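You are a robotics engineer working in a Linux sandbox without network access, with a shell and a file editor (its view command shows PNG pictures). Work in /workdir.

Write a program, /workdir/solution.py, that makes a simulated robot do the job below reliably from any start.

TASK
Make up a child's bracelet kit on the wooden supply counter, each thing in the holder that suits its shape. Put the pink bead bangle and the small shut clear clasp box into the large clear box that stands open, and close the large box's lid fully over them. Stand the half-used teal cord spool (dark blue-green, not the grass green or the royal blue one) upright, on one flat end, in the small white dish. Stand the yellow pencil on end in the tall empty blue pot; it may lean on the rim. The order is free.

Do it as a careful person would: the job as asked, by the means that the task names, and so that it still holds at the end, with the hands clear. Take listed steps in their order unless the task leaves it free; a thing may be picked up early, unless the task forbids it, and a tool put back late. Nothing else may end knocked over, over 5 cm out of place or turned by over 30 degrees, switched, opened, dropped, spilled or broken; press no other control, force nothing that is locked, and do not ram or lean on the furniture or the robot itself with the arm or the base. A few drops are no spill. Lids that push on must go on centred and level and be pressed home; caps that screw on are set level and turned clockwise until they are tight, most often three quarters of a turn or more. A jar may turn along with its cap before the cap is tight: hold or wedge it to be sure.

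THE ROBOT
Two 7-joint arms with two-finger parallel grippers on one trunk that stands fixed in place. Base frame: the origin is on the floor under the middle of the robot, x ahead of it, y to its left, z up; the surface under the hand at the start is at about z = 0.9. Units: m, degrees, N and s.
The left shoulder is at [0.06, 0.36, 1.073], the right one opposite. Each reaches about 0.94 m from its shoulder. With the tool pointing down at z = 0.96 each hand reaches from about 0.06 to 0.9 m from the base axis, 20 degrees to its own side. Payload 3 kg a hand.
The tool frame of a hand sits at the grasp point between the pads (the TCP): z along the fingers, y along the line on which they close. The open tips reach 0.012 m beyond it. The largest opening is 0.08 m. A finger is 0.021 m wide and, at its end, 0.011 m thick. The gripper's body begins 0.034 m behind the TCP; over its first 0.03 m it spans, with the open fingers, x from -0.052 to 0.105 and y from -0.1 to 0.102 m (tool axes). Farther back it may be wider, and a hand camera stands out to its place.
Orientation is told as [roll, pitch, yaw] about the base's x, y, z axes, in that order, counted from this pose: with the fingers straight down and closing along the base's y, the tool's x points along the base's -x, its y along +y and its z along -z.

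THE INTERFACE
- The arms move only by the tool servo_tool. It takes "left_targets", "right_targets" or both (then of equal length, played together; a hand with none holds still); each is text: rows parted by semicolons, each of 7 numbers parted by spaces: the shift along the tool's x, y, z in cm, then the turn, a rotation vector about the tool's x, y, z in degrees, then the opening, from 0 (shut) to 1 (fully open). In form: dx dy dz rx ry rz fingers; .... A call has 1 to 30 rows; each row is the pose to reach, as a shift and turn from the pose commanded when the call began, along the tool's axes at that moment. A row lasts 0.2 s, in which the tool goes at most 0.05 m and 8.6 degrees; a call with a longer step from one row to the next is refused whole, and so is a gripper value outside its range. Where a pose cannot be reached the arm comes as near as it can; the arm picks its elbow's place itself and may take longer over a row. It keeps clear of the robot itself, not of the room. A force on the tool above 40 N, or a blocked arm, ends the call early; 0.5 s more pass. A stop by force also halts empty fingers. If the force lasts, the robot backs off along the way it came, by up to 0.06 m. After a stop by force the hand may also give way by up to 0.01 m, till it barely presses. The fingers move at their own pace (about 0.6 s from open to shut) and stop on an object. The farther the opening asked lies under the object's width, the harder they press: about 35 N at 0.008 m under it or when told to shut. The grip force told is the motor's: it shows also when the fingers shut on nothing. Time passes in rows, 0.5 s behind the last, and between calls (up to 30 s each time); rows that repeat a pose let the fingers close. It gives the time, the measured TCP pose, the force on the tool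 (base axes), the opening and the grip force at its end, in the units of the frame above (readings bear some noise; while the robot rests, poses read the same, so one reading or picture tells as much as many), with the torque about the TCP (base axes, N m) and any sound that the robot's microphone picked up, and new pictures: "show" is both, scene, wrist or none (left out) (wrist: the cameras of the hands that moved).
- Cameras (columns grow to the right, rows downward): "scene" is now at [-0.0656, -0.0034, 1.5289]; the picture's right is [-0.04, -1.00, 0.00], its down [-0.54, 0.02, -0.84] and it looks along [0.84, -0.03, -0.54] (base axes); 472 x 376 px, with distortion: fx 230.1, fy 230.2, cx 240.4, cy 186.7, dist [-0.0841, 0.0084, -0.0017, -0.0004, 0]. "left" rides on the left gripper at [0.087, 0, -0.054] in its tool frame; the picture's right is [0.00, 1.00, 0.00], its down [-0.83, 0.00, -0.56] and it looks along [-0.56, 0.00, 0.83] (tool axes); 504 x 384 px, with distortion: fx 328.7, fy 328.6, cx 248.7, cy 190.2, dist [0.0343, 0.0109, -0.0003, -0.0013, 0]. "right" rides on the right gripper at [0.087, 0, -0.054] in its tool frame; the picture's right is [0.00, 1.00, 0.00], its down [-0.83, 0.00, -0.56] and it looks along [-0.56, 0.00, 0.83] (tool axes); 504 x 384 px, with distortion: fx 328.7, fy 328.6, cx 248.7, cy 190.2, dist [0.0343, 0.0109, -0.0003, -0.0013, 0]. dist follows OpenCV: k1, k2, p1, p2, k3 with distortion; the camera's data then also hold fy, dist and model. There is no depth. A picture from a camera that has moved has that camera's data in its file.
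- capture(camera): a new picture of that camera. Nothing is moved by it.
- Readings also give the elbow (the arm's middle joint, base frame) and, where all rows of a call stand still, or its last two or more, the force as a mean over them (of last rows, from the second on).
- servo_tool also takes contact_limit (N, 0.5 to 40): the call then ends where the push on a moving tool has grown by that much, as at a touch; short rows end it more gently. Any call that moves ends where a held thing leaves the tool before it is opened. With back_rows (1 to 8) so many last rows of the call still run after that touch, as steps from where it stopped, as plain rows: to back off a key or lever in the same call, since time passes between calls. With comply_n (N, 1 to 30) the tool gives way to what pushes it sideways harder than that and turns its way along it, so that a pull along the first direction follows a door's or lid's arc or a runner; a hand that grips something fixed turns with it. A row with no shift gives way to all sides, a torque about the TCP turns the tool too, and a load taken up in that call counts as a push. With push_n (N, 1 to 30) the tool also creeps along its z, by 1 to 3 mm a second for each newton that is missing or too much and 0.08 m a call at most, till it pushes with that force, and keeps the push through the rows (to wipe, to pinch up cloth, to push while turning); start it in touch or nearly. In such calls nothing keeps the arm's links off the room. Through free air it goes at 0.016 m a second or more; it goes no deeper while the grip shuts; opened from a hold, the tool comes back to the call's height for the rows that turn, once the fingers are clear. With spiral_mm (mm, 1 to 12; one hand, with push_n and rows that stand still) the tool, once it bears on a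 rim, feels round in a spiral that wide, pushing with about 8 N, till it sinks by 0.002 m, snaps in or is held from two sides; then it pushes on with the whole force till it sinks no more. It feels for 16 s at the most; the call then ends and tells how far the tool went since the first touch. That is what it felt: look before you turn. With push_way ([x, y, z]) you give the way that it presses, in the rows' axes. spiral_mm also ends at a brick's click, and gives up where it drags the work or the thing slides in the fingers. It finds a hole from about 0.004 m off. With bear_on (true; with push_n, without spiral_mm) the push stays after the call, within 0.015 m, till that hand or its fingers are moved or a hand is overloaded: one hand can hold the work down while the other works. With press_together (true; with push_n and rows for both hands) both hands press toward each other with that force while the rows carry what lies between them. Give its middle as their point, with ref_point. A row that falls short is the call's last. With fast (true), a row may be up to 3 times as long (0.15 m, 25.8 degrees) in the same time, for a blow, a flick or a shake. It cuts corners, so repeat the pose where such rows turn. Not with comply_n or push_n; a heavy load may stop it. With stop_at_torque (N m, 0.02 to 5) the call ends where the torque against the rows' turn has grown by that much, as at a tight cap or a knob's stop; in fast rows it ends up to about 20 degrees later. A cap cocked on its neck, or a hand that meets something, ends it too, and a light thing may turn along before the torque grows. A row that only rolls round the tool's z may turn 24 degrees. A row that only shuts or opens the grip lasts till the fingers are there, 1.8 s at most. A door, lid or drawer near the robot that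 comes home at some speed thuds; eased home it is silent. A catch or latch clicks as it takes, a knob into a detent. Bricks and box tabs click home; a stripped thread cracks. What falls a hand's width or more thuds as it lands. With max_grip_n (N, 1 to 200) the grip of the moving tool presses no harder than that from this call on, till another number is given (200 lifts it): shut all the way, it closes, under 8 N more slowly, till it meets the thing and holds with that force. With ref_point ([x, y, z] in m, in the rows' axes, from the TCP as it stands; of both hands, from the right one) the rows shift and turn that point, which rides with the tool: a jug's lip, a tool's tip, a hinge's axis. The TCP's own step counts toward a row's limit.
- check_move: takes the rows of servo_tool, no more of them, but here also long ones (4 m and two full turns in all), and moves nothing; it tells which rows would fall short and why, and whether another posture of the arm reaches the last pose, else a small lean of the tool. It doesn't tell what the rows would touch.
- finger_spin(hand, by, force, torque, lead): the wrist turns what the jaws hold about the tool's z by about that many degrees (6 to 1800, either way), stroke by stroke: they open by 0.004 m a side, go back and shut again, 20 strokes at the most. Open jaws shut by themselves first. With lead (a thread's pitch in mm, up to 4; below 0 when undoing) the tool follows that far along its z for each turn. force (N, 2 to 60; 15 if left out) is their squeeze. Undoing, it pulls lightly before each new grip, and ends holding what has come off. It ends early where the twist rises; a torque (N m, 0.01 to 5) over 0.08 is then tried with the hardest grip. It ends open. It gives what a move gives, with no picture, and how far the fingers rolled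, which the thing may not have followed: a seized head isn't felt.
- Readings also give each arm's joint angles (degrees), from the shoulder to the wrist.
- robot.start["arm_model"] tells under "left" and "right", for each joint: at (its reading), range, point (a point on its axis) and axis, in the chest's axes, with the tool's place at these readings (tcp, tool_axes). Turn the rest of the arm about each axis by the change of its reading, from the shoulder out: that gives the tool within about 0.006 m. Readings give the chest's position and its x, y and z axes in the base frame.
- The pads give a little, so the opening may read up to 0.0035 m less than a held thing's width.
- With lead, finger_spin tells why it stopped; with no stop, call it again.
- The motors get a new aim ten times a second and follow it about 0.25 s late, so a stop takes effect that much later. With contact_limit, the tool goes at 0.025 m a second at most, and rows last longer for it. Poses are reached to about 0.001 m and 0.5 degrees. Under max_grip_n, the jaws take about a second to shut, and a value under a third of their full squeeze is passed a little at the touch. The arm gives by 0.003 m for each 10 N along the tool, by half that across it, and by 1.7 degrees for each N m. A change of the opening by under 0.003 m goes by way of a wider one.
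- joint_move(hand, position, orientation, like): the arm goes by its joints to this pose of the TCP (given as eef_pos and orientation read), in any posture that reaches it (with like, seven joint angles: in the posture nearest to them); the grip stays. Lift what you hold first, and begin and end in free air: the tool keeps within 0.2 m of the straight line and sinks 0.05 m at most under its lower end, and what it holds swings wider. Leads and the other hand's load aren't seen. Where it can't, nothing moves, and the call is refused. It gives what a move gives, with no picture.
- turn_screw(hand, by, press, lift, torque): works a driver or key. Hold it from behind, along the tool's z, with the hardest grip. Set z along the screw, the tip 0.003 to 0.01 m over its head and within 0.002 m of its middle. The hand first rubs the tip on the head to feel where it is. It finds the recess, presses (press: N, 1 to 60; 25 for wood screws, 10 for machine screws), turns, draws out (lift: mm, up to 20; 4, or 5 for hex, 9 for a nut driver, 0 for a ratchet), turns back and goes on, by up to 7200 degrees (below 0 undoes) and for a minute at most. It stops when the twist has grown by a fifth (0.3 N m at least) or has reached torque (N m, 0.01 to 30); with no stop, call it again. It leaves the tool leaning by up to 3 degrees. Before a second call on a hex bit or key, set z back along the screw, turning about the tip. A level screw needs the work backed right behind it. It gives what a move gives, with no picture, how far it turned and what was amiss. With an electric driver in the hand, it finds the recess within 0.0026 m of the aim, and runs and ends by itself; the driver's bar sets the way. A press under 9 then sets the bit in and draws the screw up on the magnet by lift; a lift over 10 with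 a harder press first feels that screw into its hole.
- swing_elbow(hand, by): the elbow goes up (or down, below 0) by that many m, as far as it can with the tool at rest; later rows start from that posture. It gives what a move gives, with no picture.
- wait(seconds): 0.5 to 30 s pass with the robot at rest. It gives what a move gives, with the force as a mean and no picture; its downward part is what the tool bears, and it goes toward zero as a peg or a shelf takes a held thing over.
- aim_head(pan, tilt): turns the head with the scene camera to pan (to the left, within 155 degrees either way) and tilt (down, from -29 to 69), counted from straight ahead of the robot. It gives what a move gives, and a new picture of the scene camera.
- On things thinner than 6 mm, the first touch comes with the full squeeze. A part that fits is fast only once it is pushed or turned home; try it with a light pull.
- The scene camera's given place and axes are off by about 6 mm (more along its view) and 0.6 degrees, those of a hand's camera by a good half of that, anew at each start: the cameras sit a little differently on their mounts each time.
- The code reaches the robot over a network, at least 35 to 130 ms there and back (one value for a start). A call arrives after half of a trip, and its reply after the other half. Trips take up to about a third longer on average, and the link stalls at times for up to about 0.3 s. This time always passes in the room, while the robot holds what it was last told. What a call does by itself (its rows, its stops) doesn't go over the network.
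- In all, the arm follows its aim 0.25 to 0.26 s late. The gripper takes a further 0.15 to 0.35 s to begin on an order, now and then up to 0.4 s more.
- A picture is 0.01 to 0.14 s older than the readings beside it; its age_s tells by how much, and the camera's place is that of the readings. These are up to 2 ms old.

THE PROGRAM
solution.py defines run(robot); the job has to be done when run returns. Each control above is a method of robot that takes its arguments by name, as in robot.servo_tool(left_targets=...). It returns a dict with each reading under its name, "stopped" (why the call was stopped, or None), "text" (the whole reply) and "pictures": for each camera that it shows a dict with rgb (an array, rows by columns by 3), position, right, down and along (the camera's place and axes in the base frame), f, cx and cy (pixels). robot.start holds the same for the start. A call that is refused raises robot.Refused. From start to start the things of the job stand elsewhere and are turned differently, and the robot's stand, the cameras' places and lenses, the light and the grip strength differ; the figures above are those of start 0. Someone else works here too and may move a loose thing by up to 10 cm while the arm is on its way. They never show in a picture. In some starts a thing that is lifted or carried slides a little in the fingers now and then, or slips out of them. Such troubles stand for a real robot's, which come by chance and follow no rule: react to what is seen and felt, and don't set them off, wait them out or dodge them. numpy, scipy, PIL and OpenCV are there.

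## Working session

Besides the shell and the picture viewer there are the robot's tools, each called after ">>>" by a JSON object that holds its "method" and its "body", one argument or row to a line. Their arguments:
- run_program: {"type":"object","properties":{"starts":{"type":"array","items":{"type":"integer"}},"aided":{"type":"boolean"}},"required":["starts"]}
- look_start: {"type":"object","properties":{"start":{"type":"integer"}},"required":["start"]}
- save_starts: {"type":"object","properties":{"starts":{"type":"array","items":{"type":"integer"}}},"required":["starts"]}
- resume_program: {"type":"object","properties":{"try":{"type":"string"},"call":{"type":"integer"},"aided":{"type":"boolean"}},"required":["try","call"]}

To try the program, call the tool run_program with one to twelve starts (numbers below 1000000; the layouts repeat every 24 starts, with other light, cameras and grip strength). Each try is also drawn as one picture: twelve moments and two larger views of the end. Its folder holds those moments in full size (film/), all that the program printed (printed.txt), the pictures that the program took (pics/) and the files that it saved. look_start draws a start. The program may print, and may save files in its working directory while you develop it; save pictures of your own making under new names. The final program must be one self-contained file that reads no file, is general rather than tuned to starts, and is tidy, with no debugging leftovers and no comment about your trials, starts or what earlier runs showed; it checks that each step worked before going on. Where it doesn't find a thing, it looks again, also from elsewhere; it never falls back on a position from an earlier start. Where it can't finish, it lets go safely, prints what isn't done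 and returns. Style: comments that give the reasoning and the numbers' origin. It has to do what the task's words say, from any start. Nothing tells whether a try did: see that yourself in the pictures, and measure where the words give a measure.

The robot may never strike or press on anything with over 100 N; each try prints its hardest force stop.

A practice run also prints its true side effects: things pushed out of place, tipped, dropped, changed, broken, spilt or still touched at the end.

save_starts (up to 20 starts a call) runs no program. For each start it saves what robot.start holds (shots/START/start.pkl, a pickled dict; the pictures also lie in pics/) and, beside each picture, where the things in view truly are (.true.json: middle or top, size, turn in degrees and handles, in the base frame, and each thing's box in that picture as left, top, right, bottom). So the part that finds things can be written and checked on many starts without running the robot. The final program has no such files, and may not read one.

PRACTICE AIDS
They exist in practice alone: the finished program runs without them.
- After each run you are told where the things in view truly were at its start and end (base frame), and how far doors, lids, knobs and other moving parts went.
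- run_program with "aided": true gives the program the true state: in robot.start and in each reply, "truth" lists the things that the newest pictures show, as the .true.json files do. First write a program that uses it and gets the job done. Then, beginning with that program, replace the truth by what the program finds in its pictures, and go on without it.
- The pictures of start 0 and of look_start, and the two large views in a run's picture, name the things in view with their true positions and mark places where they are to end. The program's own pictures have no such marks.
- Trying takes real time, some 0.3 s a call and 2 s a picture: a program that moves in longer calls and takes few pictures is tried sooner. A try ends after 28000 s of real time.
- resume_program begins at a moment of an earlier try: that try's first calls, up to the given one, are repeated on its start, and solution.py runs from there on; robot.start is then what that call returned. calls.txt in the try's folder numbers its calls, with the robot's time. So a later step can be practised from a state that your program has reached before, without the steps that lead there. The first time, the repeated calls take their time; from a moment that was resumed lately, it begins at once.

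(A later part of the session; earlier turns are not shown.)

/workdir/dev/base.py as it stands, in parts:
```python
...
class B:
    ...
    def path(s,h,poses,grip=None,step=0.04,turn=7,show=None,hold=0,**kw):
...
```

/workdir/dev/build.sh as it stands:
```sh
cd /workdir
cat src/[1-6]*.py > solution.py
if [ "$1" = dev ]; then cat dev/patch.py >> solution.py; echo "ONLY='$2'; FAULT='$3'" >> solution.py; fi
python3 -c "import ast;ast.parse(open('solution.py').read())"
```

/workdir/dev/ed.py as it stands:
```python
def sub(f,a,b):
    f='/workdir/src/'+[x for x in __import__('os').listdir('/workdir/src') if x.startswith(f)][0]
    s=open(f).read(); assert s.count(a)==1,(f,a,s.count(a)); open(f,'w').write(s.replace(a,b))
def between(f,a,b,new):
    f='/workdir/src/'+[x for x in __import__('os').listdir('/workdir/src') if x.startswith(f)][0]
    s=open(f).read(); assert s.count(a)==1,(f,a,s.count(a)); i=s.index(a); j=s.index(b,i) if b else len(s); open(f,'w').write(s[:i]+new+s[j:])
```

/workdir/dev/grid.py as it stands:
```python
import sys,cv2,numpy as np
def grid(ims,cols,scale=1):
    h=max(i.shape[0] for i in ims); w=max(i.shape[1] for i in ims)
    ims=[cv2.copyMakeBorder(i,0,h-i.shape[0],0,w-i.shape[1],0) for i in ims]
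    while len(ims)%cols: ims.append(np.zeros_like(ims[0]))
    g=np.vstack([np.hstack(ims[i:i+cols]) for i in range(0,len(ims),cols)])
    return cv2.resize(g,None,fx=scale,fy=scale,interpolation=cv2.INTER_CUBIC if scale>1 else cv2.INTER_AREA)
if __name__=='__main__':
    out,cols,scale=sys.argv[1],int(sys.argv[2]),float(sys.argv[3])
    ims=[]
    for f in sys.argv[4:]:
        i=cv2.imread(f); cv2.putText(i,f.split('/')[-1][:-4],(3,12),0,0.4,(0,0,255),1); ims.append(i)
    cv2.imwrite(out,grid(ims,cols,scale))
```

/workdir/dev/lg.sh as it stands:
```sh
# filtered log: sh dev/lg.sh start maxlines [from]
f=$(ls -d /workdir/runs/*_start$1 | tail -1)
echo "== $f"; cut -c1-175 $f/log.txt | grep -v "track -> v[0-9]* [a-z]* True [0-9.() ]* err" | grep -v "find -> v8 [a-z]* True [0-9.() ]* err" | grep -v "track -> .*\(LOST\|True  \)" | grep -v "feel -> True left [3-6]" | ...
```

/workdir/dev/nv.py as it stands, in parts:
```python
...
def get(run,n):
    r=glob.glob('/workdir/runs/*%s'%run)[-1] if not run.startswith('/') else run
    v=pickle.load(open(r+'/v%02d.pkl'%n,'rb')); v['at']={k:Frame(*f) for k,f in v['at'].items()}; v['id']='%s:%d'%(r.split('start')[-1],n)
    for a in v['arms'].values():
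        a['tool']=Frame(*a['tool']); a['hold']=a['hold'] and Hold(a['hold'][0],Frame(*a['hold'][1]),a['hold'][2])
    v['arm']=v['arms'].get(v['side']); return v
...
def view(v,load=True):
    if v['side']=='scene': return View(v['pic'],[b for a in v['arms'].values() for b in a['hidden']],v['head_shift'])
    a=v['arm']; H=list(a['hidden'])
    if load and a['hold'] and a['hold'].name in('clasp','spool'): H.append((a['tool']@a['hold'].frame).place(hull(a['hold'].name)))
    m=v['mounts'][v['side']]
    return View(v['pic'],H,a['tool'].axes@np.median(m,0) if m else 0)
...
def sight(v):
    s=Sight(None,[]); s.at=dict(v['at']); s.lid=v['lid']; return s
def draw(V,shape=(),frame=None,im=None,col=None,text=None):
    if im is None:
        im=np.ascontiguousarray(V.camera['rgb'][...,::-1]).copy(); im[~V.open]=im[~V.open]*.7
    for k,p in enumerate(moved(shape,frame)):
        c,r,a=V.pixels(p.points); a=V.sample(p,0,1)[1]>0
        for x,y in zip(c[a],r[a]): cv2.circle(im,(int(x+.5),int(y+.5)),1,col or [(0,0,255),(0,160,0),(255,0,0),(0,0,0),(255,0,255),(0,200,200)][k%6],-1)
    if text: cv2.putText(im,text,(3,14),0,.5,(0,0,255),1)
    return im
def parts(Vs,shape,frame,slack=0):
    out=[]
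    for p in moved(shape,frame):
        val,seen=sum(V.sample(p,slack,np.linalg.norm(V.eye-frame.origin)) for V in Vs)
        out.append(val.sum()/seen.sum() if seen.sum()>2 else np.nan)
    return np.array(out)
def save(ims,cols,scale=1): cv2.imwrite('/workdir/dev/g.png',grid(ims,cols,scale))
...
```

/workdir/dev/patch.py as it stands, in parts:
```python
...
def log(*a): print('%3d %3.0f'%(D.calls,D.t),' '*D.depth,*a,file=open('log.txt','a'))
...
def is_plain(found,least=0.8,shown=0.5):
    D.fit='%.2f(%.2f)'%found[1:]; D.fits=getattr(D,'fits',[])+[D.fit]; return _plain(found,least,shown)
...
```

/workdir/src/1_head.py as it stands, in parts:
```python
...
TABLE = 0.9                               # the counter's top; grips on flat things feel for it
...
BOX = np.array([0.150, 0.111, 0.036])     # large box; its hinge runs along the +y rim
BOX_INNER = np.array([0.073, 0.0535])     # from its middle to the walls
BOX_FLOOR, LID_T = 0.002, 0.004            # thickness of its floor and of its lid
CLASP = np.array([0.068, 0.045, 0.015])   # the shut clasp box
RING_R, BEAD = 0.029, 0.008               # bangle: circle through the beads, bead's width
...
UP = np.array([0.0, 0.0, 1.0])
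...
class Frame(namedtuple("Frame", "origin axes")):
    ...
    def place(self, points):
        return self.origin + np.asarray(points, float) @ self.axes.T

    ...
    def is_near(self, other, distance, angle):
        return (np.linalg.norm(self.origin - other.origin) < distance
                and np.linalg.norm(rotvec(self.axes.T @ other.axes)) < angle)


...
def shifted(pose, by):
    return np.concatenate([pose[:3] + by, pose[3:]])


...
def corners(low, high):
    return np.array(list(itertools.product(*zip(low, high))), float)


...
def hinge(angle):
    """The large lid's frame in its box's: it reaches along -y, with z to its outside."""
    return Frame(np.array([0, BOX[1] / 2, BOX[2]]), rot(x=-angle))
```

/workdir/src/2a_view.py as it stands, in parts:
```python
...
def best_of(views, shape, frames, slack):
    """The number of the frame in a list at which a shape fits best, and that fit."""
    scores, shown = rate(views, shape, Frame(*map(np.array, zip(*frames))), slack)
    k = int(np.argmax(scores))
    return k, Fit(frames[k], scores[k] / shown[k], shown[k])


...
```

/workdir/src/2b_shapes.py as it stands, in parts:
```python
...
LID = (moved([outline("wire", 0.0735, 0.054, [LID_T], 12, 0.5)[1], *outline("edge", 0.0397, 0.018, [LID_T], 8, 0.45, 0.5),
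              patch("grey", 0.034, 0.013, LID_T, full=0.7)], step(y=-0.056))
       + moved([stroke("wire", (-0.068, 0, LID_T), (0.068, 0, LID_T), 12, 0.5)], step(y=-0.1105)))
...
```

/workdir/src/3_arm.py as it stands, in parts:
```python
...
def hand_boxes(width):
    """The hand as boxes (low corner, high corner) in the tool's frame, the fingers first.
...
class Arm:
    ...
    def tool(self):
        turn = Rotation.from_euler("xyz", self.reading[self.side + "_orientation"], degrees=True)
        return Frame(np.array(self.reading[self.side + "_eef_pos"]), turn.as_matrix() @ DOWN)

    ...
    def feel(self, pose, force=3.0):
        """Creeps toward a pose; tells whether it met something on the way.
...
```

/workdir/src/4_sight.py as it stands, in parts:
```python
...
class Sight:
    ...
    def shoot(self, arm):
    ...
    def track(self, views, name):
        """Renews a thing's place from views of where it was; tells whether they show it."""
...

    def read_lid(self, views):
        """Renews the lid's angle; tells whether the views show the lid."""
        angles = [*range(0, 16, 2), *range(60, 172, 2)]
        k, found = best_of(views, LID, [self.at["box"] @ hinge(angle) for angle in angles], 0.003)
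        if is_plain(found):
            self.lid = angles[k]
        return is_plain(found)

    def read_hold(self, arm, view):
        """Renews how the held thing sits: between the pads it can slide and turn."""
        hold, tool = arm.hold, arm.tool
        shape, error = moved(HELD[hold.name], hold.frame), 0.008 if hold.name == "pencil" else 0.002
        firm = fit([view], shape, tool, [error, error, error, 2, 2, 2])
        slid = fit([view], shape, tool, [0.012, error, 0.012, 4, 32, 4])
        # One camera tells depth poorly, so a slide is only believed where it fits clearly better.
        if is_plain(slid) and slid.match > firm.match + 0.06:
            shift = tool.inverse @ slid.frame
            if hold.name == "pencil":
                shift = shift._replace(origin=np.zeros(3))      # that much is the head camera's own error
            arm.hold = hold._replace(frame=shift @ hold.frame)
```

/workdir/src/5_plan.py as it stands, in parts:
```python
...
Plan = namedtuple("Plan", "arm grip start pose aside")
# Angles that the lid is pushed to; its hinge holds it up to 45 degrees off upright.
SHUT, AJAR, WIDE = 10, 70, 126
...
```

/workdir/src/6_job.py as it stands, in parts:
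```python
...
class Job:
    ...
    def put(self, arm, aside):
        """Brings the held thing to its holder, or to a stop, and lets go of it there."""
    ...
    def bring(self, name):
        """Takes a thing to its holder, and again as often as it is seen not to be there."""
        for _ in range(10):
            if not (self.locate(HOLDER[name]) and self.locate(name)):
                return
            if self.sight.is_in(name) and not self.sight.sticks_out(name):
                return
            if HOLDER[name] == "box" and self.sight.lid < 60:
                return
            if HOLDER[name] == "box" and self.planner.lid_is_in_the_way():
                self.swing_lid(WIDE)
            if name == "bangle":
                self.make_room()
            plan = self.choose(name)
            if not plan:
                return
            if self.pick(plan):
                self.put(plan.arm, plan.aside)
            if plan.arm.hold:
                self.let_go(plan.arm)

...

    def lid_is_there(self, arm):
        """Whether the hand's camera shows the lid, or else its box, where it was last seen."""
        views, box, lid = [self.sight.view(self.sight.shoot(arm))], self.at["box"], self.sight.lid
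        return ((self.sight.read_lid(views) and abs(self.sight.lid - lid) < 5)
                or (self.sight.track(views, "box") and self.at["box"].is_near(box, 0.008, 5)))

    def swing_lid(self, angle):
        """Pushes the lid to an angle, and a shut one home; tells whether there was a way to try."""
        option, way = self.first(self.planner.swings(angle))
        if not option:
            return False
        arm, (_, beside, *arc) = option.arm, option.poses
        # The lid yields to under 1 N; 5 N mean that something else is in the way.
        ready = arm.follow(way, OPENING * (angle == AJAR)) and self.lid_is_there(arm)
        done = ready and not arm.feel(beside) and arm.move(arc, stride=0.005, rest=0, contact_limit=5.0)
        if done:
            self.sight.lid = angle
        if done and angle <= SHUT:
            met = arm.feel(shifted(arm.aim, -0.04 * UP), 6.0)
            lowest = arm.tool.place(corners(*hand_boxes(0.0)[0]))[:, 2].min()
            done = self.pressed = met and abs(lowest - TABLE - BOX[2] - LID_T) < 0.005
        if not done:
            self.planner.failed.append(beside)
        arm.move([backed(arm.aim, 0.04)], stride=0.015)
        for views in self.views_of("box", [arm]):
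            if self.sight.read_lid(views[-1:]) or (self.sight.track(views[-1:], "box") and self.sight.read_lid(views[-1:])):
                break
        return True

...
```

>>> {"method": "run_program", "body": {
  "starts": [150,152,169,172],
  "aided": true
}}

```text
start 150: the program ran to its end; ended at 346 s after 151 calls; force stops 0; side effects: none; picture: runs/038_start150/film.png
truly, at the start (base frame, m): bead bangle middle [0.712, -0.344, 0.904], turned -178.0 degrees; card box middle [0.728, -0.022, 0.918], turned -179.0 degrees; clasp box middle [0.592, -0.345, 0.904], turned -164.0 degrees; card box lid middle [0.729, -0.091, 0.991], turned to 100.1 degrees (shut 0.0, open 170.0); half-used cord spool middle [0.691, 0.172, 0.923], turned 61.0 degrees; sorting dish middle [0.862, 0.078, 0.916], turned -96.0 degrees; pencil middle [0.572, 0.141, 0.904], turned 134.0 degrees; spare tool pot middle [0.745, 0.299, 0.955], turned -168.0 degrees; clasp box lid middle [0.592, -0.345, 0.912], turned to -0.0 degrees (shut 0.0, open 170.0); lobster clasp middle [0.566, -0.341, 0.903], turned -156.0 degrees; lobster clasp middle [0.569, -0.351, 0.903], turned 7.0 degrees; lobster clasp middle [0.572, -0.362, 0.903], turned -177.0 degrees; bead jar lid middle [0.9, 0.21, 0.994], turned -90.0 degrees; bead jar middle [0.9, 0.21, 0.949], turned -90.0 degrees
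truly, at the end (base frame, m): bead bangle middle [0.689, -0.022, 0.906], turned 56.0 degrees; card box middle [0.723, -0.024, 0.918], turned -178.0 degrees; clasp box middle [0.767, -0.01, 0.906], turned 91.0 degrees; card box lid middle [0.723, -0.024, 0.939], turned to -0.0 degrees (shut 0.0, open 170.0); half-used cord spool middle [0.691, 0.172, 0.923], turned 61.0 degrees; sorting dish middle [0.862, 0.078, 0.916], turned -96.0 degrees; pencil middle [0.698, 0.296, 0.988], turned 179.0 degrees; spare tool pot middle [0.745, 0.299, 0.955], turned -168.0 degrees
truly, parts that move: card box lid turns from 0 (shut) to 170 (open) degrees: 100.1 at the start, -0 to 106.4 on the way, -0 at the end; clasp box lid turns from 0 (shut) to 170 (open) degrees: -0 at the start, -0 to -0 on the way, -0 at the end; spray bottle trigger turns from 0 (shut) to 20 (open) degrees: -0 at the start, -0 to -0 on the way, -0 at the end; top supply unit drawer slides from 0 (shut) to 475 (open) mm: 0 at the start, 0 to 0 on the way, 0 at the end; second supply unit drawer slides from 0 (shut) to 475 (open) mm: 0 at the start, 0 to 0 on the way, 0 at the end
The clasp slipped out of the fingers.
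The bangle slipped out of the fingers.
The kit is made up.

start 152: the program ran to its end; ended at 352 s after 155 calls; force stops 0; side effects: none; picture: runs/038_start152/film.png
truly, at the start (base frame, m): bead bangle middle [0.749, -0.382, 0.904], turned -137.0 degrees; card box middle [0.594, -0.211, 0.918], turned -5.0 degrees; clasp box middle [0.762, -0.249, 0.904], turned -8.0 degrees; card box lid middle [0.6, -0.142, 0.991], turned to 100.1 degrees (shut 0.0, open 170.0); half-used cord spool middle [0.613, -0.028, 0.923], turned 45.0 degrees; sorting dish middle [0.867, -0.069, 0.916], turned -136.0 degrees; pencil middle [0.528, 0.191, 0.904], turned 133.0 degrees; spare tool pot middle [0.696, 0.159, 0.955], turned 135.0 degrees; bead jar lid middle [0.85, 0.21, 0.994], turned -90.0 degrees; spray bottle trigger middle [0.864, -0.304, 1.125], turned to -0.0 degrees (shut 0.0, open 20.0); bead jar middle [0.85, 0.21, 0.949], turned -90.0 degrees
truly, at the end (base frame, m): bead bangle middle [0.558, -0.216, 0.906], turned -97.0 degrees; card box middle [0.594, -0.211, 0.918], turned -5.0 degrees; clasp box middle [0.638, -0.226, 0.906], turned 85.0 degrees; card box lid middle [0.594, -0.21, 0.939], turned to 0.1 degrees (shut 0.0, open 170.0); half-used cord spool middle [0.613, -0.028, 0.923], turned 45.0 degrees; sorting dish middle [0.867, -0.069, 0.916], turned -136.0 degrees; pencil middle [0.65, 0.158, 0.988], turned 177.0 degrees; spare tool pot middle [0.696, 0.159, 0.955], turned 136.0 degrees
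truly, parts that move: card box lid turns from 0 (shut) to 170 (open) degrees: 100.1 at the start, 0.1 to 100.8 on the way, 0.1 at the end; spray bottle trigger turns from 0 (shut) to 20 (open) degrees: -0 at the start, -0 to -0 on the way, -0 at the end; clasp box lid turns from 0 (shut) to 170 (open) degrees: -0 at the start, -0 to -0 on the way, -0 at the end; top supply unit drawer slides from 0 (shut) to 475 (open) mm: 0 at the start, 0 to 0 on the way, 0 at the end; second supply unit drawer slides from 0 (shut) to 475 (open) mm: 0 at the start, 0 to 0 on the way, 0 at the end
The clasp slipped out of the fingers.
The bangle slipped out of the fingers.
The kit is made up.

start 169: the program ran to its end; ended at 465 s after 226 calls; force stops 0; side effects: clasp tipped; clasp tipped; picture: runs/038_start169/film.png
truly, at the start (base frame, m): bead bangle middle [0.605, -0.344, 0.904], turned -52.0 degrees; card box middle [0.854, -0.135, 0.918], turned 95.0 degrees; clasp box middle [0.578, -0.201, 0.904], turned 149.0 degrees; card box lid middle [0.786, -0.141, 0.991], turned to 100.1 degrees (shut 0.0, open 170.0); half-used cord spool middle [0.567, -0.052, 0.923], turned -147.0 degrees; sorting dish middle [0.727, -0.117, 0.916], turned -3.0 degrees; pencil middle [0.496, 0.208, 0.904], turned 73.0 degrees; spare tool pot middle [0.689, 0.266, 0.955], turned -5.0 degrees; spray bottle trigger middle [0.864, -0.304, 1.125], turned to -0.0 degrees (shut 0.0, open 20.0); clasp box lid middle [0.578, -0.201, 0.912], turned to -0.0 degrees (shut 0.0, open 170.0); lobster clasp middle [0.552, -0.199, 0.903], turned 134.0 degrees; lobster clasp middle [0.558, -0.189, 0.903], turned -40.0 degrees; lobster clasp middle [0.563, -0.18, 0.903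], turned 158.0 degrees; spray bottle middle [0.87, -0.34, 1.035], turned -80.0 degrees; microfibre cloth middle [0.607, -0.582, 0.903]
truly, at the end (base frame, m): bead bangle middle [0.87, -0.095, 0.914], turned 80.0 degrees; card box middle [0.854, -0.136, 0.918], turned 95.0 degrees; clasp box middle [0.855, -0.134, 0.906], turned 161.0 degrees; card box lid middle [0.742, -0.146, 0.943], turned to 170.0 degrees (shut 0.0, open 170.0); half-used cord spool middle [0.567, -0.052, 0.923], turned -147.0 degrees; sorting dish middle [0.727, -0.117, 0.916], turned -3.0 degrees; pencil middle [0.643, 0.265, 0.987], turned -6.0 degrees; spare tool pot middle [0.689, 0.266, 0.955], turned -5.0 degrees
truly, parts that move: card box lid turns from 0 (shut) to 170 (open) degrees: 100.1 at the start, 100.1 to 170 on the way, 170 at the end; spray bottle trigger turns from 0 (shut) to 20 (open) degrees: -0 at the start, -0 to -0 on the way, -0 at the end; clasp box lid turns from 0 (shut) to 170 (open) degrees: -0 at the start, -0 to -0 on the way, -0 at the end; top supply unit drawer slides from 0 (shut) to 475 (open) mm: 0 at the start, 0 to 0 on the way, 0 at the end; second supply unit drawer slides from 0 (shut) to 475 (open) mm: 0 at the start, 0 to 0 on the way, 0 at the end
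The clasp slipped out of the fingers.
The bangle slipped out of the fingers.
The bangle slipped out of the fingers.
Not done: the large box is not shut.

start 172: the program ran to its end; ended at 303 s after 117 calls; force stops 0; side effects: clasp tipped; clasp tipped; picture: runs/038_start172/film.png
truly, at the start (base frame, m): bead bangle middle [0.458, -0.31, 0.904], turned -70.0 degrees; card box middle [0.678, -0.002, 0.918], turned 162.0 degrees; clasp box middle [0.666, -0.162, 0.904], turned -53.0 degrees; card box lid middle [0.656, -0.067, 0.991], turned to 100.1 degrees (shut 0.0, open 170.0); half-used cord spool middle [0.658, 0.325, 0.923], turned 98.0 degrees; sorting dish middle [0.686, 0.205, 0.916], turned -173.0 degrees; pencil middle [0.509, 0.04, 0.904], turned -102.0 degrees; spare tool pot middle [0.5, 0.333, 0.955], turned 19.0 degrees; spray bottle trigger middle [0.814, -0.304, 1.125], turned to -0.0 degrees (shut 0.0, open 20.0); clasp box lid middle [0.665, -0.162, 0.912], turned to -0.0 degrees (shut 0.0, open 170.0); lobster clasp middle [0.671, -0.189, 0.903], turned -43.0 degrees; lobster clasp middle [0.68, -0.181, 0.903], turned 119.0 degrees; lobster clasp middle [0.691, -0.174, 0.903], turned -68.0 degrees; bead jar lid middle [0.8, 0.21, 0.994], turned -90.0 degrees; spray bottle middle [0.82, -0.34, 1.035], turned -80.0 degrees; bead jar middle [0.8, 0.21, 0.949], turned -90.0 degrees
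truly, at the end (base frame, m): bead bangle middle [0.652, 0.02, 0.906], turned -88.0 degrees; card box middle [0.678, -0.001, 0.918], turned 162.0 degrees; clasp box middle [0.728, -0.002, 0.906], turned -108.0 degrees; card box lid middle [0.678, -0.001, 0.939], turned to -0.0 degrees (shut 0.0, open 170.0); half-used cord spool middle [0.658, 0.325, 0.923], turned 98.0 degrees; sorting dish middle [0.686, 0.205, 0.916], turned -173.0 degrees; pencil middle [0.53, 0.296, 0.988], turned -42.0 degrees; spare tool pot middle [0.5, 0.333, 0.955], turned 19.0 degrees; microfibre cloth middle [0.557, -0.582, 0.903]
truly, parts that move: card box lid turns from 0 (shut) to 170 (open) degrees: 100.1 at the start, 0 to 100.1 on the way, -0 at the end; spray bottle trigger turns from 0 (shut) to 20 (open) degrees: -0 at the start, -0 to -0 on the way, -0 at the end; clasp box lid turns from 0 (shut) to 170 (open) degrees: -0 at the start, -0 to -0 on the way, -0 at the end; top supply unit drawer slides from 0 (shut) to 475 (open) mm: 0 at the start, 0 to 0 on the way, 0 at the end; second supply unit drawer slides from 0 (shut) to 475 (open) mm: 0 at the start, 0 to 0 on the way, 0 at the end
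The clasp slipped out of the fingers.
The bangle slipped out of the fingers.
The kit is made up.
```

```bash
cd /workdir; sh dev/lg.sh 169 100
```

```text
== /workdir/runs/038_start169
 19  27   swing_lid 126
 22  61    read_lid -> v9 True 92 0.89(0.97) 0.89(0.97) true 100.1 
 22  61     find -> v9 box True 0.70(0.97) 1.20(0.97) err -1 -0 °0 tilt 0/0 
 23  67    feel -> False left 0.5 mm 
 28  74    read_lid -> v10 True 126 1.19(0.97) 1.19(0.97) true 126.8 
 28  74   swing_lid -> pressed False lid 126 
 29  74   choose -> clasp right  [  0.576  -0.202   0.913 148.531   0.      0.   ] cpu 8
 43 112   OUT OF REACH
 43 112   FAULT clasp lean
 44 114   LOBSTER [180, 180, 0]
 47 121   still_holds -> SLIP at [  0.865  -0.126   1.    185.502   1.19  -12.161] 
 47 121   seek clasp
 51 130    track -> v13 clasp True 0.81(0.97) !! err 0 -3 °14 tilt 0/0 
 51 130    first -> NONE 
 51 130   make_room -> room -0.026 
 52 130   choose -> bangle right  [  0.574  -0.335   0.916  75.    -21.25    5.694] 
 56 142   ~~ bead bangle [0.605, -0.344, 0.904] [0.663, -0.384, 0.904] -50.0 0
 57 142    find -> v15 bangle True 0.52(0.96) 1.09(0.92) err 0 -1 °0 tilt 0/0 
 58 144    first -> NONE 
 58 144   make_room -> room -0.026 
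 59 144   choose -> bangle right  [  0.635  -0.377   0.916  75.    -21.25    5.694] 
 68 162    STOP 1 N stopped in row 4 (right hand): the held thing left the tool; the commanded pose is now the measured one
 69 164    still_holds -> SLIP at [  0.635  -0.377   0.952  75.219 -21.2     5.495] 
 69 164   take -> False w 0.0283 
 71 166    first -> NONE 
 71 166   make_room -> room -0.026 
 72 166   choose -> bangle right  [  0.641  -0.371   0.916  75.    -21.25    5.694] 
 85 195   FAULT bangle lean
 89 203   still_holds -> SLIP at [  0.873  -0.129   1.015 185.537   2.317 -21.995] 
 89 203   seek bangle
 95 210     find -> v21 bangle True 0.59(0.97) 0.66(0.97) 0.59(0.97) 1.07(0.97) !! err 13 6 °0 tilt 29/23 
 95 210    first -> NONE 
 95 210   make_room -> room -0.026 
 95 210   choose -> bangle NOPLAN 
 95 210  swing_lid 10
 98 218   read_lid -> v22 True 0 1.06(0.97) 1.06(0.97) true 126.9 
 98 218    find -> v22 box False 0.61(0.97) 0.67(0.97) 0.62(0.97) 0.59(0.95) 0.58(0.97) 0.58(0.97) 0.54(0.97) LOST 
102 223   read_lid -> v23 True 126 1.26(0.97) 1.26(0.97) true 126.9 
102 223  swing_lid -> pressed False lid 126 
102 223  seek box
105 224    find -> v24 box True 0.98(0.97) 1.10(0.97) err 0 -1 °0 tilt 0/0 
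105 224  swing_lid 10
108 231   read_lid -> v25 True 0 1.13(0.97) 1.13(0.97) true 126.9 
108 231    find -> v25 box False 0.59(0.97) 0.62(0.96) 0.61(0.96) 0.59(0.96) 0.58(0.96) 0.56(0.96) 0.54(0.97) LOST 
112 235   read_lid -> v26 True 126 1.15(0.97) 1.15(0.97) true 126.9 
112 235  swing_lid -> pressed False lid 126 
112 235  seek box
115 237    find -> v27 box True 0.91(0.97) 1.14(0.97) err -1 -0 °1 tilt 0/0 
115 237  swing_lid 10
118 241   read_lid -> v28 True 0 1.27(0.97) 1.27(0.97) true 126.9 
118 241    find -> v28 box False 0.58(0.97) 0.65(0.97) 0.59(0.97) 0.56(0.97) 0.54(0.96) 0.54(0.96) 0.52(0.96) LOST 
122 245   read_lid -> v29 True 126 1.15(0.97) 1.15(0.97) true 126.9 
122 245  swing_lid -> pressed False lid 126 
122 245  seek box
125 246    find -> v30 box True 0.90(0.97) 1.14(0.97) err -1 -1 °0 tilt 0/0 
125 246  swing_lid 10
128 252   read_lid -> v31 True 0 1.09(0.97) 1.09(0.97) true 126.9 
128 252    find -> v31 box False 0.62(0.97) 0.76(0.97) 0.64(0.95) 0.60(0.97) 0.58(0.97) 0.55(0.97) 0.54(0.97) LOST 
132 256   read_lid -> v32 True 126 1.14(0.97) 1.14(0.97) true 126.9 
132 256  swing_lid -> pressed False lid 126 
132 256  seek box
135 258    find -> v33 box True 0.89(0.97) 1.13(0.97) err -2 -0 °0 tilt 0/0 
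135 258  swing_lid 10
138 263   read_lid -> v34 True 0 1.14(0.97) 1.14(0.97) true 126.9 
138 263    find -> v34 box False 0.57(0.97) 0.68(0.96) 0.62(0.96) 0.59(0.97) 0.58(0.97) 0.59(0.96) 0.56(0.97) LOST 
142 267   read_lid -> v35 True 0 1.10(0.97) 1.10(0.97) true 126.9 
142 267  swing_lid -> pressed False lid 0 
144 274   choose -> pencil left  [   0.477    0.15     0.916 -107.115   22.937   -7.063] 
159 301   land [  0.632   0.278   1.047 -87.125 -66.158 -17.158] 
160 307    feel -> False left 0.2 mm 
161 313    feel -> True left 17.4 mm 
165 318   seek pencil
168 321     find -> v40 pencil False 0.59(0.97) 1.11(0.97) LOST 
171 325     find -> v41 pencil False 0.96(0.97) 1.04(0.97) LOST 
171 325     find -> v41 pencil True 0.89(1.00) 1.11(0.97) 1.04(0.97) 1.05(1.00) err -1 -2 °5 tilt 77/95 
171 325   seek box
174 332     find -> v42 box True 0.71(0.97) 1.20(0.97) err -1 1 °1 tilt 0/0 
174 332  swing_lid 0
178 345   read_lid -> v43 True 2 1.10(0.97) 1.10(0.97) true 126.9 
179 350   feel -> False left 0.9 mm 
181 357   feel -> True left 24.2 mm 
187 361   read_lid -> v44 True 132 1.09(0.97) 1.09(0.97) true 170.0 
187 361  swing_lid -> pressed False lid 132 
187 361  swing_lid 10
190 367   read_lid -> v45 True 168 1.34(0.97) 1.34(0.97) true 170.0 
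191 373   feel -> False left 0.5 mm 
194 392   feel -> False left 0.2 mm 
200 397   read_lid -> v46 True 132 1.04(0.97) 1.04(0.97) true 170.0 
200 397  swing_lid -> pressed False lid 132 
200 397  swing_lid 10
203 403   read_lid -> v47 True 168 1.37(0.97) 1.37(0.97) true 170.0 
204 409   feel -> False left 0.4 mm 
207 428   feel -> False left 0.6 mm 
213 433   read_lid -> v48 True 0 1.21(0.97) 1.21(0.97) true 170.0 
213 433  swing_lid -> pressed False lid 0 
213 433  swing_lid 0
216 437   read_lid -> v49 True 2 1.15(0.96) 1.15(0.96) true 170.0 
217 443   feel -> False left 0.3 mm 
219 451    ~~ bead bangle [0.881, -0.1, 0.931] [0.871, -0.094, 0.914] 80.0 14
219 451   feel -> True left 15.9 mm 
```

```bash
cd /workdir; cat > /tmp/p5.py <<'E'
import sys; sys.path.insert(0,'/workdir/dev')
from nv import *
ims=[]
for n in (13,22,23,35,44,48):
    v=get('038_start169',n); V=view(v); tl=v['T']['card box lid']['now']
    sc=[(a,*best_of([V],LID,[v['at']['box']@hinge(a)],.003)[1][1:]) for a in (0,round(tl),132)]
    print(n,tl,np.array(sc).ravel(), parts([V],LID,v['at']['box']@hinge(0),.003))
    ims.append(draw(V,LID,v['at']['box']@hinge(0),text=v['id']))
save(ims,3)
E
python3 /tmp/p5.py
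```

```text
13 126.8 [  0.      1.076   0.973 127.      0.5     0.968 132.      0.536   0.966] [0.934 0.157 0.397 0.74  0.872]
22 126.9 [  0.      1.064   0.973 127.      1.03    0.961 132.      0.778   0.967] [0.738 0.649 0.326 0.473 0.795]
23 126.9 [  0.      1.156   0.973 127.      1.047   0.97  132.      0.437   0.97 ] [0.882 0.418 0.48  0.582 0.917]
35 126.9 [  0.      1.1     0.973 127.      0.999   0.973 132.      0.84    0.973] [0.808 0.549 0.122 0.849 0.976]
44 170.0 [  0.      0.832   0.973 170.      1.267   0.732 132.      1.092   0.972] [0.925 0.367 0.014 0.53  0.886]
48 170.0 [  0.      1.211   0.973 170.      0.627   0.919 132.      0.47    0.966] [0.891 0.419 0.296 0.954 0.947]
```

View /workdir/dev/g.png

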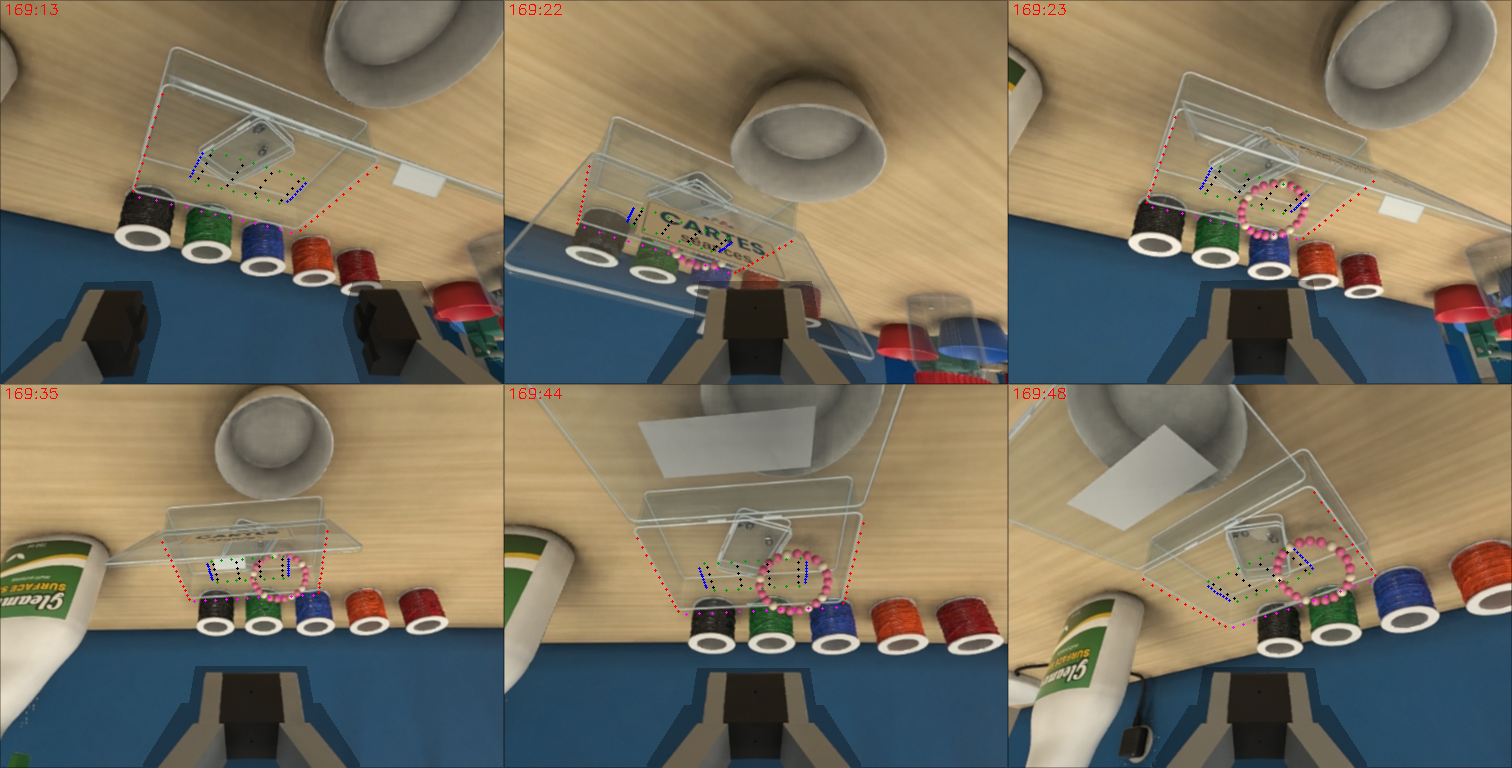

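```bash
cd /workdir; cat > /tmp/p6.py <<'E'
import sys,re; sys.path.insert(0,'/workdir/dev')
from nv import *
rows=[]
for r in sorted(glob.glob('/workdir/runs/0*_start*')):
    k=int(r.split('/')[-1][:3])
    if k<17 or not os.path.exists(r+'/log.txt'): continue
    for m in re.finditer(r'read_lid -> v(\d+) (\w+) (\d+).* true (\S+)',open(r+'/log.txt').read()):
        try: v=get(r,int(m[1]))
        except Exception: continue
        V=view(v); tl=float(m[4]); box=v['at']['box']; out=[]
        for A in (range(0,32,2),range(60,172,2)):
            A=list(A); k,f=best_of([V],LID,[box@hinge(a) for a in A],.003); out+=[A[k],f.match,f.shown]
        rows.append((tl,v['lid'],*out,r[-11:],m[1]))
pickle.dump(rows,open('/tmp/lid.pkl','wb'))
sh=[r for r in rows if r[0]<20]; op=[r for r in rows if r[0]>=20]
print('shut',len(sh),'shut match',np.percentile([r[3] for r in sh],[0,5,50]),'open match',np.percentile([r[6] for r in sh],[50,90,95,100]))
print('open',len(op),'shut match',np.percentile([r[3] for r in op],[50,90,100]),'open match',np.percentile([r[6] for r in op],[0,5,50]))
f=lambda r:'true %.0f bel %d | shut %d %.2f(%.2f) open %d %.2f(%.2f) %s v%s'%r
for r in sh:
    if r[6]>.8 or r[3]<.95: print(f(r))
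print()
for r in op:
    if r[3]*r[4]>r[6]*r[7]-.05 or abs(r[5]-r[0])>5: print(f(r))
E
OMP_NUM_THREADS=1 python3 /tmp/p6.py
```

```text
shut 36 shut match [1.324 1.348 1.38 ] open match [0.308 1.133 1.183 1.24 ]
open 51 shut match [1.11  1.168 1.273] open match [0.667 0.78  1.141]
true -0 bel 10 | shut 0 1.39(0.97) open 62 1.24(0.97) 17_start101 v20
true -0 bel 10 | shut 0 1.40(0.97) open 70 1.14(0.97) 17_start108 v20
true -0 bel 10 | shut 0 1.37(0.97) open 116 0.82(0.97) 017_start97 v24
true -0 bel 10 | shut 0 1.41(0.97) open 72 1.18(0.97) 21_start132 v20
true -0 bel 10 | shut 0 1.41(0.97) open 60 1.12(0.97) 24_start132 v20
true -0 bel 10 | shut 0 1.39(0.97) open 64 1.18(0.97) 36_start149 v20

true 126 bel 126 | shut 20 0.90(0.97) open 134 0.99(0.97) 017_start97 v10
true 100 bel 100 | shut 0 1.11(0.39) open 80 0.69(0.96) 19_start106 v19
true 100 bel 100 | shut 0 1.27(0.95) open 100 1.29(0.96) 21_start116 v23
true 100 bel 98 | shut 2 0.85(0.97) open 92 0.89(0.97) 38_start169 v9
true 127 bel 126 | shut 0 1.06(0.97) open 128 1.00(0.96) 38_start169 v22
true 127 bel 126 | shut 0 1.13(0.97) open 128 1.06(0.97) 38_start169 v25
true 127 bel 126 | shut 0 1.27(0.97) open 128 1.00(0.97) 38_start169 v28
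true 127 bel 0 | shut 0 1.10(0.97) open 126 1.15(0.97) 38_start169 v29
true 127 bel 126 | shut 0 1.09(0.97) open 128 1.04(0.96) 38_start169 v31
true 127 bel 126 | shut 0 1.14(0.97) open 126 1.01(0.97) 38_start169 v34
true 127 bel 0 | shut 0 1.10(0.97) open 126 1.10(0.97) 38_start169 v35
true 127 bel 0 | shut 2 1.10(0.97) open 78 0.67(0.64) 38_start169 v43
true 170 bel 0 | shut 20 0.88(0.97) open 132 1.09(0.97) 38_start169 v44
true 170 bel 10 | shut 22 0.89(0.97) open 132 1.04(0.97) 38_start169 v46
true 170 bel 10 | shut 0 1.21(0.97) open 162 1.22(0.94) 38_start169 v48
true 170 bel 0 | shut 2 1.15(0.96) open 68 0.72(0.68) 38_start169 v49
true 170 bel 0 | shut 0 1.20(0.97) open 164 1.34(0.94) 38_start169 v50
```

```bash
cd /workdir; python3 - <<'E'
import sys; sys.path.insert(0,'dev')
from ed import *
between('4','    def read_lid(self, views):','    def read_hold','''    def read_lid(self, views):
        """Renews the lid's angle; tells whether the views show the lid.

        The box's own rim and contents can pass for a shut lid, and one open angle for another
        in line with it: so an open lid is not taken for shut, and is first sought where it was.
        """
        angles = range(0 if self.lid < FALLS else FALLS, 172, 2)
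        near = [angle for angle in angles if self.lid < FALLS or abs(angle - self.lid) <= 12]
        for tried in (near, angles):
            k, found = best_of(views, LID, [self.at["box"] @ hinge(angle) for angle in tried], 0.003)
            if is_plain(found):
                self.lid = tried[k]
                return True
        return False

''')
sub('1','''CLASP = np.array''','''FALLS = 44                                # the hinge holds the lid up to 45 degrees off upright
CLASP = np.array''')
sub('1','BOX_FLOOR, LID_T = 0.002, 0.004            #','BOX_FLOOR, LID_T = 0.002, 0.004           #')
sub('5','# Angles that the lid is pushed to; its hinge holds it up to 45 degrees off upright.','# Angles that the lid is pushed to: nearly down, over the box, and as far back as it stays put.')
between('6','    def lid_is_there(self, arm):','    def swing_lid','''    def lid_is_there(self, arm):
        """Whether the hand's camera shows the lid, or else its box, where it was last seen."""
        views, box, lid = [self.sight.view(self.sight.shoot(arm))], self.at["box"], self.sight.lid
        # From so close by the lid's angle reads up to 10 degrees off.
        seen, change = self.sight.read_lid(views), abs(self.sight.lid - lid)
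        return (seen and change < 5) or (change < 15 and self.sight.track(views, "box") and self.at["box"].is_near(box, 0.008, 5))

''')
between('6','''        if done:
            self.sight.lid = angle
''','''        if not done:''','''        if done and angle > SHUT:
            self.sight.lid = angle
        elif done:
            met = arm.feel(shifted(arm.aim, -0.04 * UP), 6.0)
            gap = arm.tool.place(corners(*hand_boxes(0.0)[0]))[:, 2].min() - TABLE - BOX[2] - LID_T
            # Fingers that sink into the box have missed the lid.
            self.sight.lid = angle if met and gap > -0.005 else max(self.sight.lid, 90)
            done = self.pressed = met and abs(gap) < 0.005
''')
sub('6','self.sight.lid < 60:','self.sight.lid < 60:')
E
sh dev/build.sh dev clasp,bangle,lid clasp:lean,bangle:lean; grep -n "lid" src/6_job.py | grep "<\|>"
```

```text
286:            if HOLDER[name] == "box" and self.sight.lid < 60:
335:            self.sight.lid = angle if met and gap > -0.005 else max(self.sight.lid, 90)
350:            if not (self.swing_lid(min(self.sight.lid, SHUT)) or (self.sight.lid > AJAR + 10 and self.swing_lid(AJAR))):
357:            return self.pressed and self.sight.lid < 8
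```

>>> {"method": "run_program", "body": {
  "starts": [169,173,177,180],
  "aided": true
}}

```text
start 169: the program ran to its end; ended at 350 s after 153 calls; force stops 0; side effects: clasp tipped; clasp tipped; picture: runs/039_start169/film.png
truly, at the start (base frame, m): bead bangle middle [0.605, -0.344, 0.904], turned -52.0 degrees; card box middle [0.854, -0.135, 0.918], turned 95.0 degrees; clasp box middle [0.578, -0.201, 0.904], turned 149.0 degrees; card box lid middle [0.786, -0.141, 0.991], turned to 100.1 degrees (shut 0.0, open 170.0); half-used cord spool middle [0.567, -0.052, 0.923], turned -147.0 degrees; sorting dish middle [0.727, -0.117, 0.916], turned -3.0 degrees; pencil middle [0.496, 0.208, 0.904], turned 73.0 degrees; spare tool pot middle [0.689, 0.266, 0.955], turned -5.0 degrees; spray bottle trigger middle [0.864, -0.304, 1.125], turned to -0.0 degrees (shut 0.0, open 20.0); clasp box lid middle [0.578, -0.201, 0.912], turned to -0.0 degrees (shut 0.0, open 170.0); lobster clasp middle [0.552, -0.199, 0.903], turned 134.0 degrees; lobster clasp middle [0.558, -0.189, 0.903], turned -40.0 degrees; lobster clasp middle [0.563, -0.18, 0.903], turned 158.0 degrees; spray bottle middle [0.87, -0.34, 1.035], turned -80.0 degrees; microfibre cloth middle [0.607, -0.582, 0.903]
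truly, at the end (base frame, m): bead bangle middle [0.865, -0.166, 0.914], turned -1.0 degrees; card box middle [0.854, -0.135, 0.918], turned 95.0 degrees; clasp box middle [0.863, -0.124, 0.906], turned -164.0 degrees; card box lid middle [0.854, -0.135, 0.939], turned to -0.0 degrees (shut 0.0, open 170.0); half-used cord spool middle [0.567, -0.052, 0.923], turned -147.0 degrees; sorting dish middle [0.637, -0.075, 0.916], turned -9.0 degrees; pencil middle [0.496, 0.208, 0.904], turned 73.0 degrees; spare tool pot middle [0.689, 0.266, 0.955], turned -5.0 degrees
truly, parts that move: card box lid turns from 0 (shut) to 170 (open) degrees: 100.1 at the start, -0 to 127.1 on the way, -0 at the end; spray bottle trigger turns from 0 (shut) to 20 (open) degrees: -0 at the start, -0 to -0 on the way, -0 at the end; clasp box lid turns from 0 (shut) to 170 (open) degrees: -0 at the start, -0 to -0 on the way, -0 at the end; top supply unit drawer slides from 0 (shut) to 475 (open) mm: 0 at the start, 0 to 0 on the way, 0 at the end
The clasp slipped out of the fingers.
The bangle slipped out of the fingers.
The bangle slipped out of the fingers.
The kit is made up.

start 173: the program ran to its end; ended at 286 s after 132 calls; force stops 0; side effects: none; picture: runs/039_start173/film.png
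truly, at the start (base frame, m): bead bangle middle [0.539, -0.188, 0.904], turned -5.0 degrees; card box middle [0.739, -0.062, 0.918], turned -57.0 degrees; clasp box middle [0.655, -0.246, 0.904], turned 99.0 degrees; card box lid middle [0.797, -0.025, 0.991], turned to 100.1 degrees (shut 0.0, open 170.0); half-used cord spool middle [0.776, 0.086, 0.923], turned 173.0 degrees; sorting dish middle [0.65, 0.109, 0.916], turned 86.0 degrees; pencil middle [0.585, 0.21, 0.904], turned 13.0 degrees; spare tool pot middle [0.673, 0.332, 0.955], turned 129.0 degrees; spray bottle trigger middle [0.864, -0.254, 1.125], turned to -0.0 degrees (shut 0.0, open 20.0); clasp box lid middle [0.655, -0.246, 0.912], turned to -0.0 degrees (shut 0.0, open 170.0); lobster clasp middle [0.64, -0.224, 0.903], turned 84.0 degrees; lobster clasp middle [0.652, -0.223, 0.903], turned -90.0 degrees; lobster clasp middle [0.662, -0.221, 0.903], turned 107.0 degrees; bead jar lid middle [0.85, 0.26, 0.994], turned -90.0 degrees; spray bottle middle [0.87, -0.29, 1.035], turned -80.0 degrees; bead jar middle [0.85, 0.26, 0.949], turned -90.0 degrees
truly, at the end (base frame, m): bead bangle middle [0.739, -0.025, 0.913], turned 22.0 degrees; card box middle [0.739, -0.062, 0.918], turned -57.0 degrees; clasp box middle [0.733, -0.085, 0.906], turned 34.0 degrees; card box lid middle [0.739, -0.062, 0.939], turned to -0.0 degrees (shut 0.0, open 170.0); half-used cord spool middle [0.776, 0.086, 0.923], turned 173.0 degrees; sorting dish middle [0.65, 0.109, 0.916], turned 86.0 degrees; pencil middle [0.585, 0.21, 0.904], turned 13.0 degrees; spare tool pot middle [0.673, 0.332, 0.955], turned 129.0 degrees
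truly, parts that move: card box lid turns from 0 (shut) to 170 (open) degrees: 100.1 at the start, -0 to 100.3 on the way, -0 at the end; spray bottle trigger turns from 0 (shut) to 20 (open) degrees: -0 at the start, -0 to -0 on the way, -0 at the end; clasp box lid turns from 0 (shut) to 170 (open) degrees: -0 at the start, -0 to -0 on the way, -0 at the end; top supply unit drawer slides from 0 (shut) to 475 (open) mm: 0 at the start, 0 to 0 on the way, 0 at the end
The clasp slipped out of the fingers.
The bangle slipped out of the fingers.
The kit is made up.

start 177: the program ran to its end; ended at 278 s after 119 calls; force stops 0; side effects: none; picture: runs/039_start177/film.png
truly, at the start (base frame, m): bead bangle middle [0.558, -0.269, 0.904], turned 37.0 degrees; card box middle [0.738, -0.321, 0.918], turned 92.0 degrees; clasp box middle [0.893, -0.575, 0.904], turned -81.0 degrees; card box lid middle [0.67, -0.324, 0.991], turned to 100.1 degrees (shut 0.0, open 170.0); half-used cord spool middle [0.717, -0.002, 0.923], turned 66.0 degrees; sorting dish middle [0.927, -0.184, 0.916], turned 178.0 degrees; pencil middle [0.569, 0.13, 0.904], turned 89.0 degrees; spare tool pot middle [0.685, 0.203, 0.955], turned -72.0 degrees
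truly, at the end (base frame, m): bead bangle middle [0.72, -0.359, 0.906], turned 173.0 degrees; card box middle [0.739, -0.321, 0.918], turned 92.0 degrees; clasp box middle [0.753, -0.302, 0.906], turned -178.0 degrees; card box lid middle [0.739, -0.321, 0.939], turned to -0.0 degrees (shut 0.0, open 170.0); half-used cord spool middle [0.717, -0.002, 0.923], turned 66.0 degrees; sorting dish middle [0.927, -0.184, 0.916], turned 178.0 degrees; pencil middle [0.569, 0.13, 0.904], turned 89.0 degrees; spare tool pot middle [0.685, 0.203, 0.955], turned -72.0 degrees
truly, parts that move: card box lid turns from 0 (shut) to 170 (open) degrees: 100.1 at the start, -0 to 100.1 on the way, -0 at the end; spray bottle trigger turns from 0 (shut) to 20 (open) degrees: -0 at the start, -0 to -0 on the way, -0 at the end; clasp box lid turns from 0 (shut) to 170 (open) degrees: -0 at the start, -0 to 0.1 on the way, -0 at the end; top supply unit drawer slides from 0 (shut) to 475 (open) mm: 0 at the start, 0 to 0 on the way, 0 at the end; second supply unit drawer slides from 0 (shut) to 475 (open) mm: 0 at the start, 0 to 0 on the way, 0 at the end
The clasp slipped out of the fingers.
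The bangle slipped out of the fingers.
The kit is made up.

start 180: the program ran to its end; ended at 252 s after 85 calls; force stops 0; side effects: none; picture: runs/039_start180/film.png
truly, at the start (base frame, m): bead bangle middle [0.53, -0.414, 0.904], turned 134.0 degrees; card box middle [0.808, -0.19, 0.918], turned -12.0 degrees; clasp box middle [0.56, -0.123, 0.904], turned -89.0 degrees; card box lid middle [0.823, -0.122, 0.991], turned to 100.1 degrees (shut 0.0, open 170.0); half-used cord spool middle [0.447, 0.132, 0.923], turned -57.0 degrees; sorting dish middle [0.73, 0.042, 0.916], turned 18.0 degrees; pencil middle [0.527, 0.156, 0.904], turned -75.0 degrees; spare tool pot middle [0.656, 0.182, 0.955], turned 79.0 degrees; bead jar lid middle [0.8, 0.21, 0.994], turned -90.0 degrees; bead jar middle [0.8, 0.21, 0.949], turned -90.0 degrees; spray bottle trigger middle [0.814, -0.304, 1.125], turned to -0.0 degrees (shut 0.0, open 20.0); bead tub middle [0.825, 0.325, 0.92], turned -90.0 degrees; clasp box lid middle [0.559, -0.123, 0.912], turned to -0.0 degrees (shut 0.0, open 170.0)
truly, at the end (base frame, m): bead bangle middle [0.764, -0.2, 0.913], turned 131.0 degrees; card box middle [0.807, -0.19, 0.918], turned -12.0 degrees; clasp box middle [0.814, -0.203, 0.906], turned -99.0 degrees; card box lid middle [0.807, -0.19, 0.939], turned to -0.0 degrees (shut 0.0, open 170.0); half-used cord spool middle [0.447, 0.132, 0.923], turned -57.0 degrees; sorting dish middle [0.73, 0.042, 0.916], turned 18.0 degrees; pencil middle [0.527, 0.156, 0.904], turned -75.0 degrees; spare tool pot middle [0.656, 0.182, 0.955], turned 79.0 degrees; microfibre cloth middle [0.557, -0.582, 0.903]
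truly, parts that move: card box lid turns from 0 (shut) to 170 (open) degrees: 100.1 at the start, -0 to 100.1 on the way, -0 at the end; spray bottle trigger turns from 0 (shut) to 20 (open) degrees: -0 at the start, -0 to -0 on the way, -0 at the end; clasp box lid turns from 0 (shut) to 170 (open) degrees: -0 at the start, -0 to -0 on the way, -0 at the end; top supply unit drawer slides from 0 (shut) to 475 (open) mm: 0 at the start, 0 to 0 on the way, 0 at the end; second supply unit drawer slides from 0 (shut) to 475 (open) mm: 0 at the start, 0 to 0 on the way, 0 at the end
The clasp slipped out of the fingers.
The bangle slipped out of the fingers.
The kit is made up.
```

```bash
cd /workdir; sh dev/build.sh; awk 'length>125{print NR": "length": "$0}' solution.py; python3 - <<'E'
import ast,re,collections
s=open('solution.py').read(); t=ast.parse(s)
words=collections.Counter(re.findall(r'[A-Za-z_]\w*',re.sub(r'#.*|"""[\s\S]*?"""','',s)))
for n in ast.walk(t):
    if isinstance(n,(ast.FunctionDef,ast.ClassDef)) and words[n.name]<2: print('unused',n.name)
    if isinstance(n,ast.Name) and isinstance(n.ctx,ast.Store) and words[n.id]<2: print('unused var',n.id,n.lineno)
    if isinstance(n,ast.FunctionDef):
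        st={x.id for x in ast.walk(n) if isinstance(x,ast.Name) and isinstance(x.ctx,ast.Store)}|{a.arg for a in n.args.args}
        ld={x.id for x in ast.walk(n) if isinstance(x,ast.Name) and isinstance(x.ctx,ast.Load)}
        if st-ld-{'_','self'}: print(n.name,st-ld-{'_','self'})
        g={x.name for x in t.body if isinstance(x,ast.FunctionDef)}
        if st&g: print('shadows',n.name,st&g)
print([ (n.name) for n in ast.walk(t) if isinstance(n,(ast.FunctionDef,ast.ClassDef)) and not ast.get_docstring(n) and n.end_lineno-n.lineno>6])
E
grep -n -i "start\b\|trial\|earlier\|debug\|layout" solution.py | grep "#\|\"\"\"" | cut -c1-150
```

```text
425: 126:     return [Part(channel, np.vstack(sides), full, weight, np.tile(way, (len(sides) * count, 1)) if channel in LINES else None)
492: 129:         "bangle": [rings("pink", [RING_R - 0.002, RING_R + 0.002], 0.004, 40, 0.7, 2), rings("not pink", [0.021, 0.037], 0.004)],
1562: 130:             hold = hold._replace(frame=frame_of(shifted(pose, (arm.aim[2] - pose[2]) * UP)).inverse @ frame_of(pose) @ hold.frame)
1729: 130:         return (seen and change < 5) or (change < 15 and self.sight.track(views, "box") and self.at["box"].is_near(box, 0.008, 5))
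unused run
unused __matmul__
shadows __init__ {'hull'}
make_room {'above'}
['Job', '__init__', '__init__', '__init__', 'shoot', 'ways', 'goals', '__init__', 'survey', 'still_holds', 'work']
1361:        # The fingers' side is 12 mm from their middle; they start 8 mm off and stop 3 mm early.
1393:                # Fingers that slant across the lid's edge have to start farther from its face.
```

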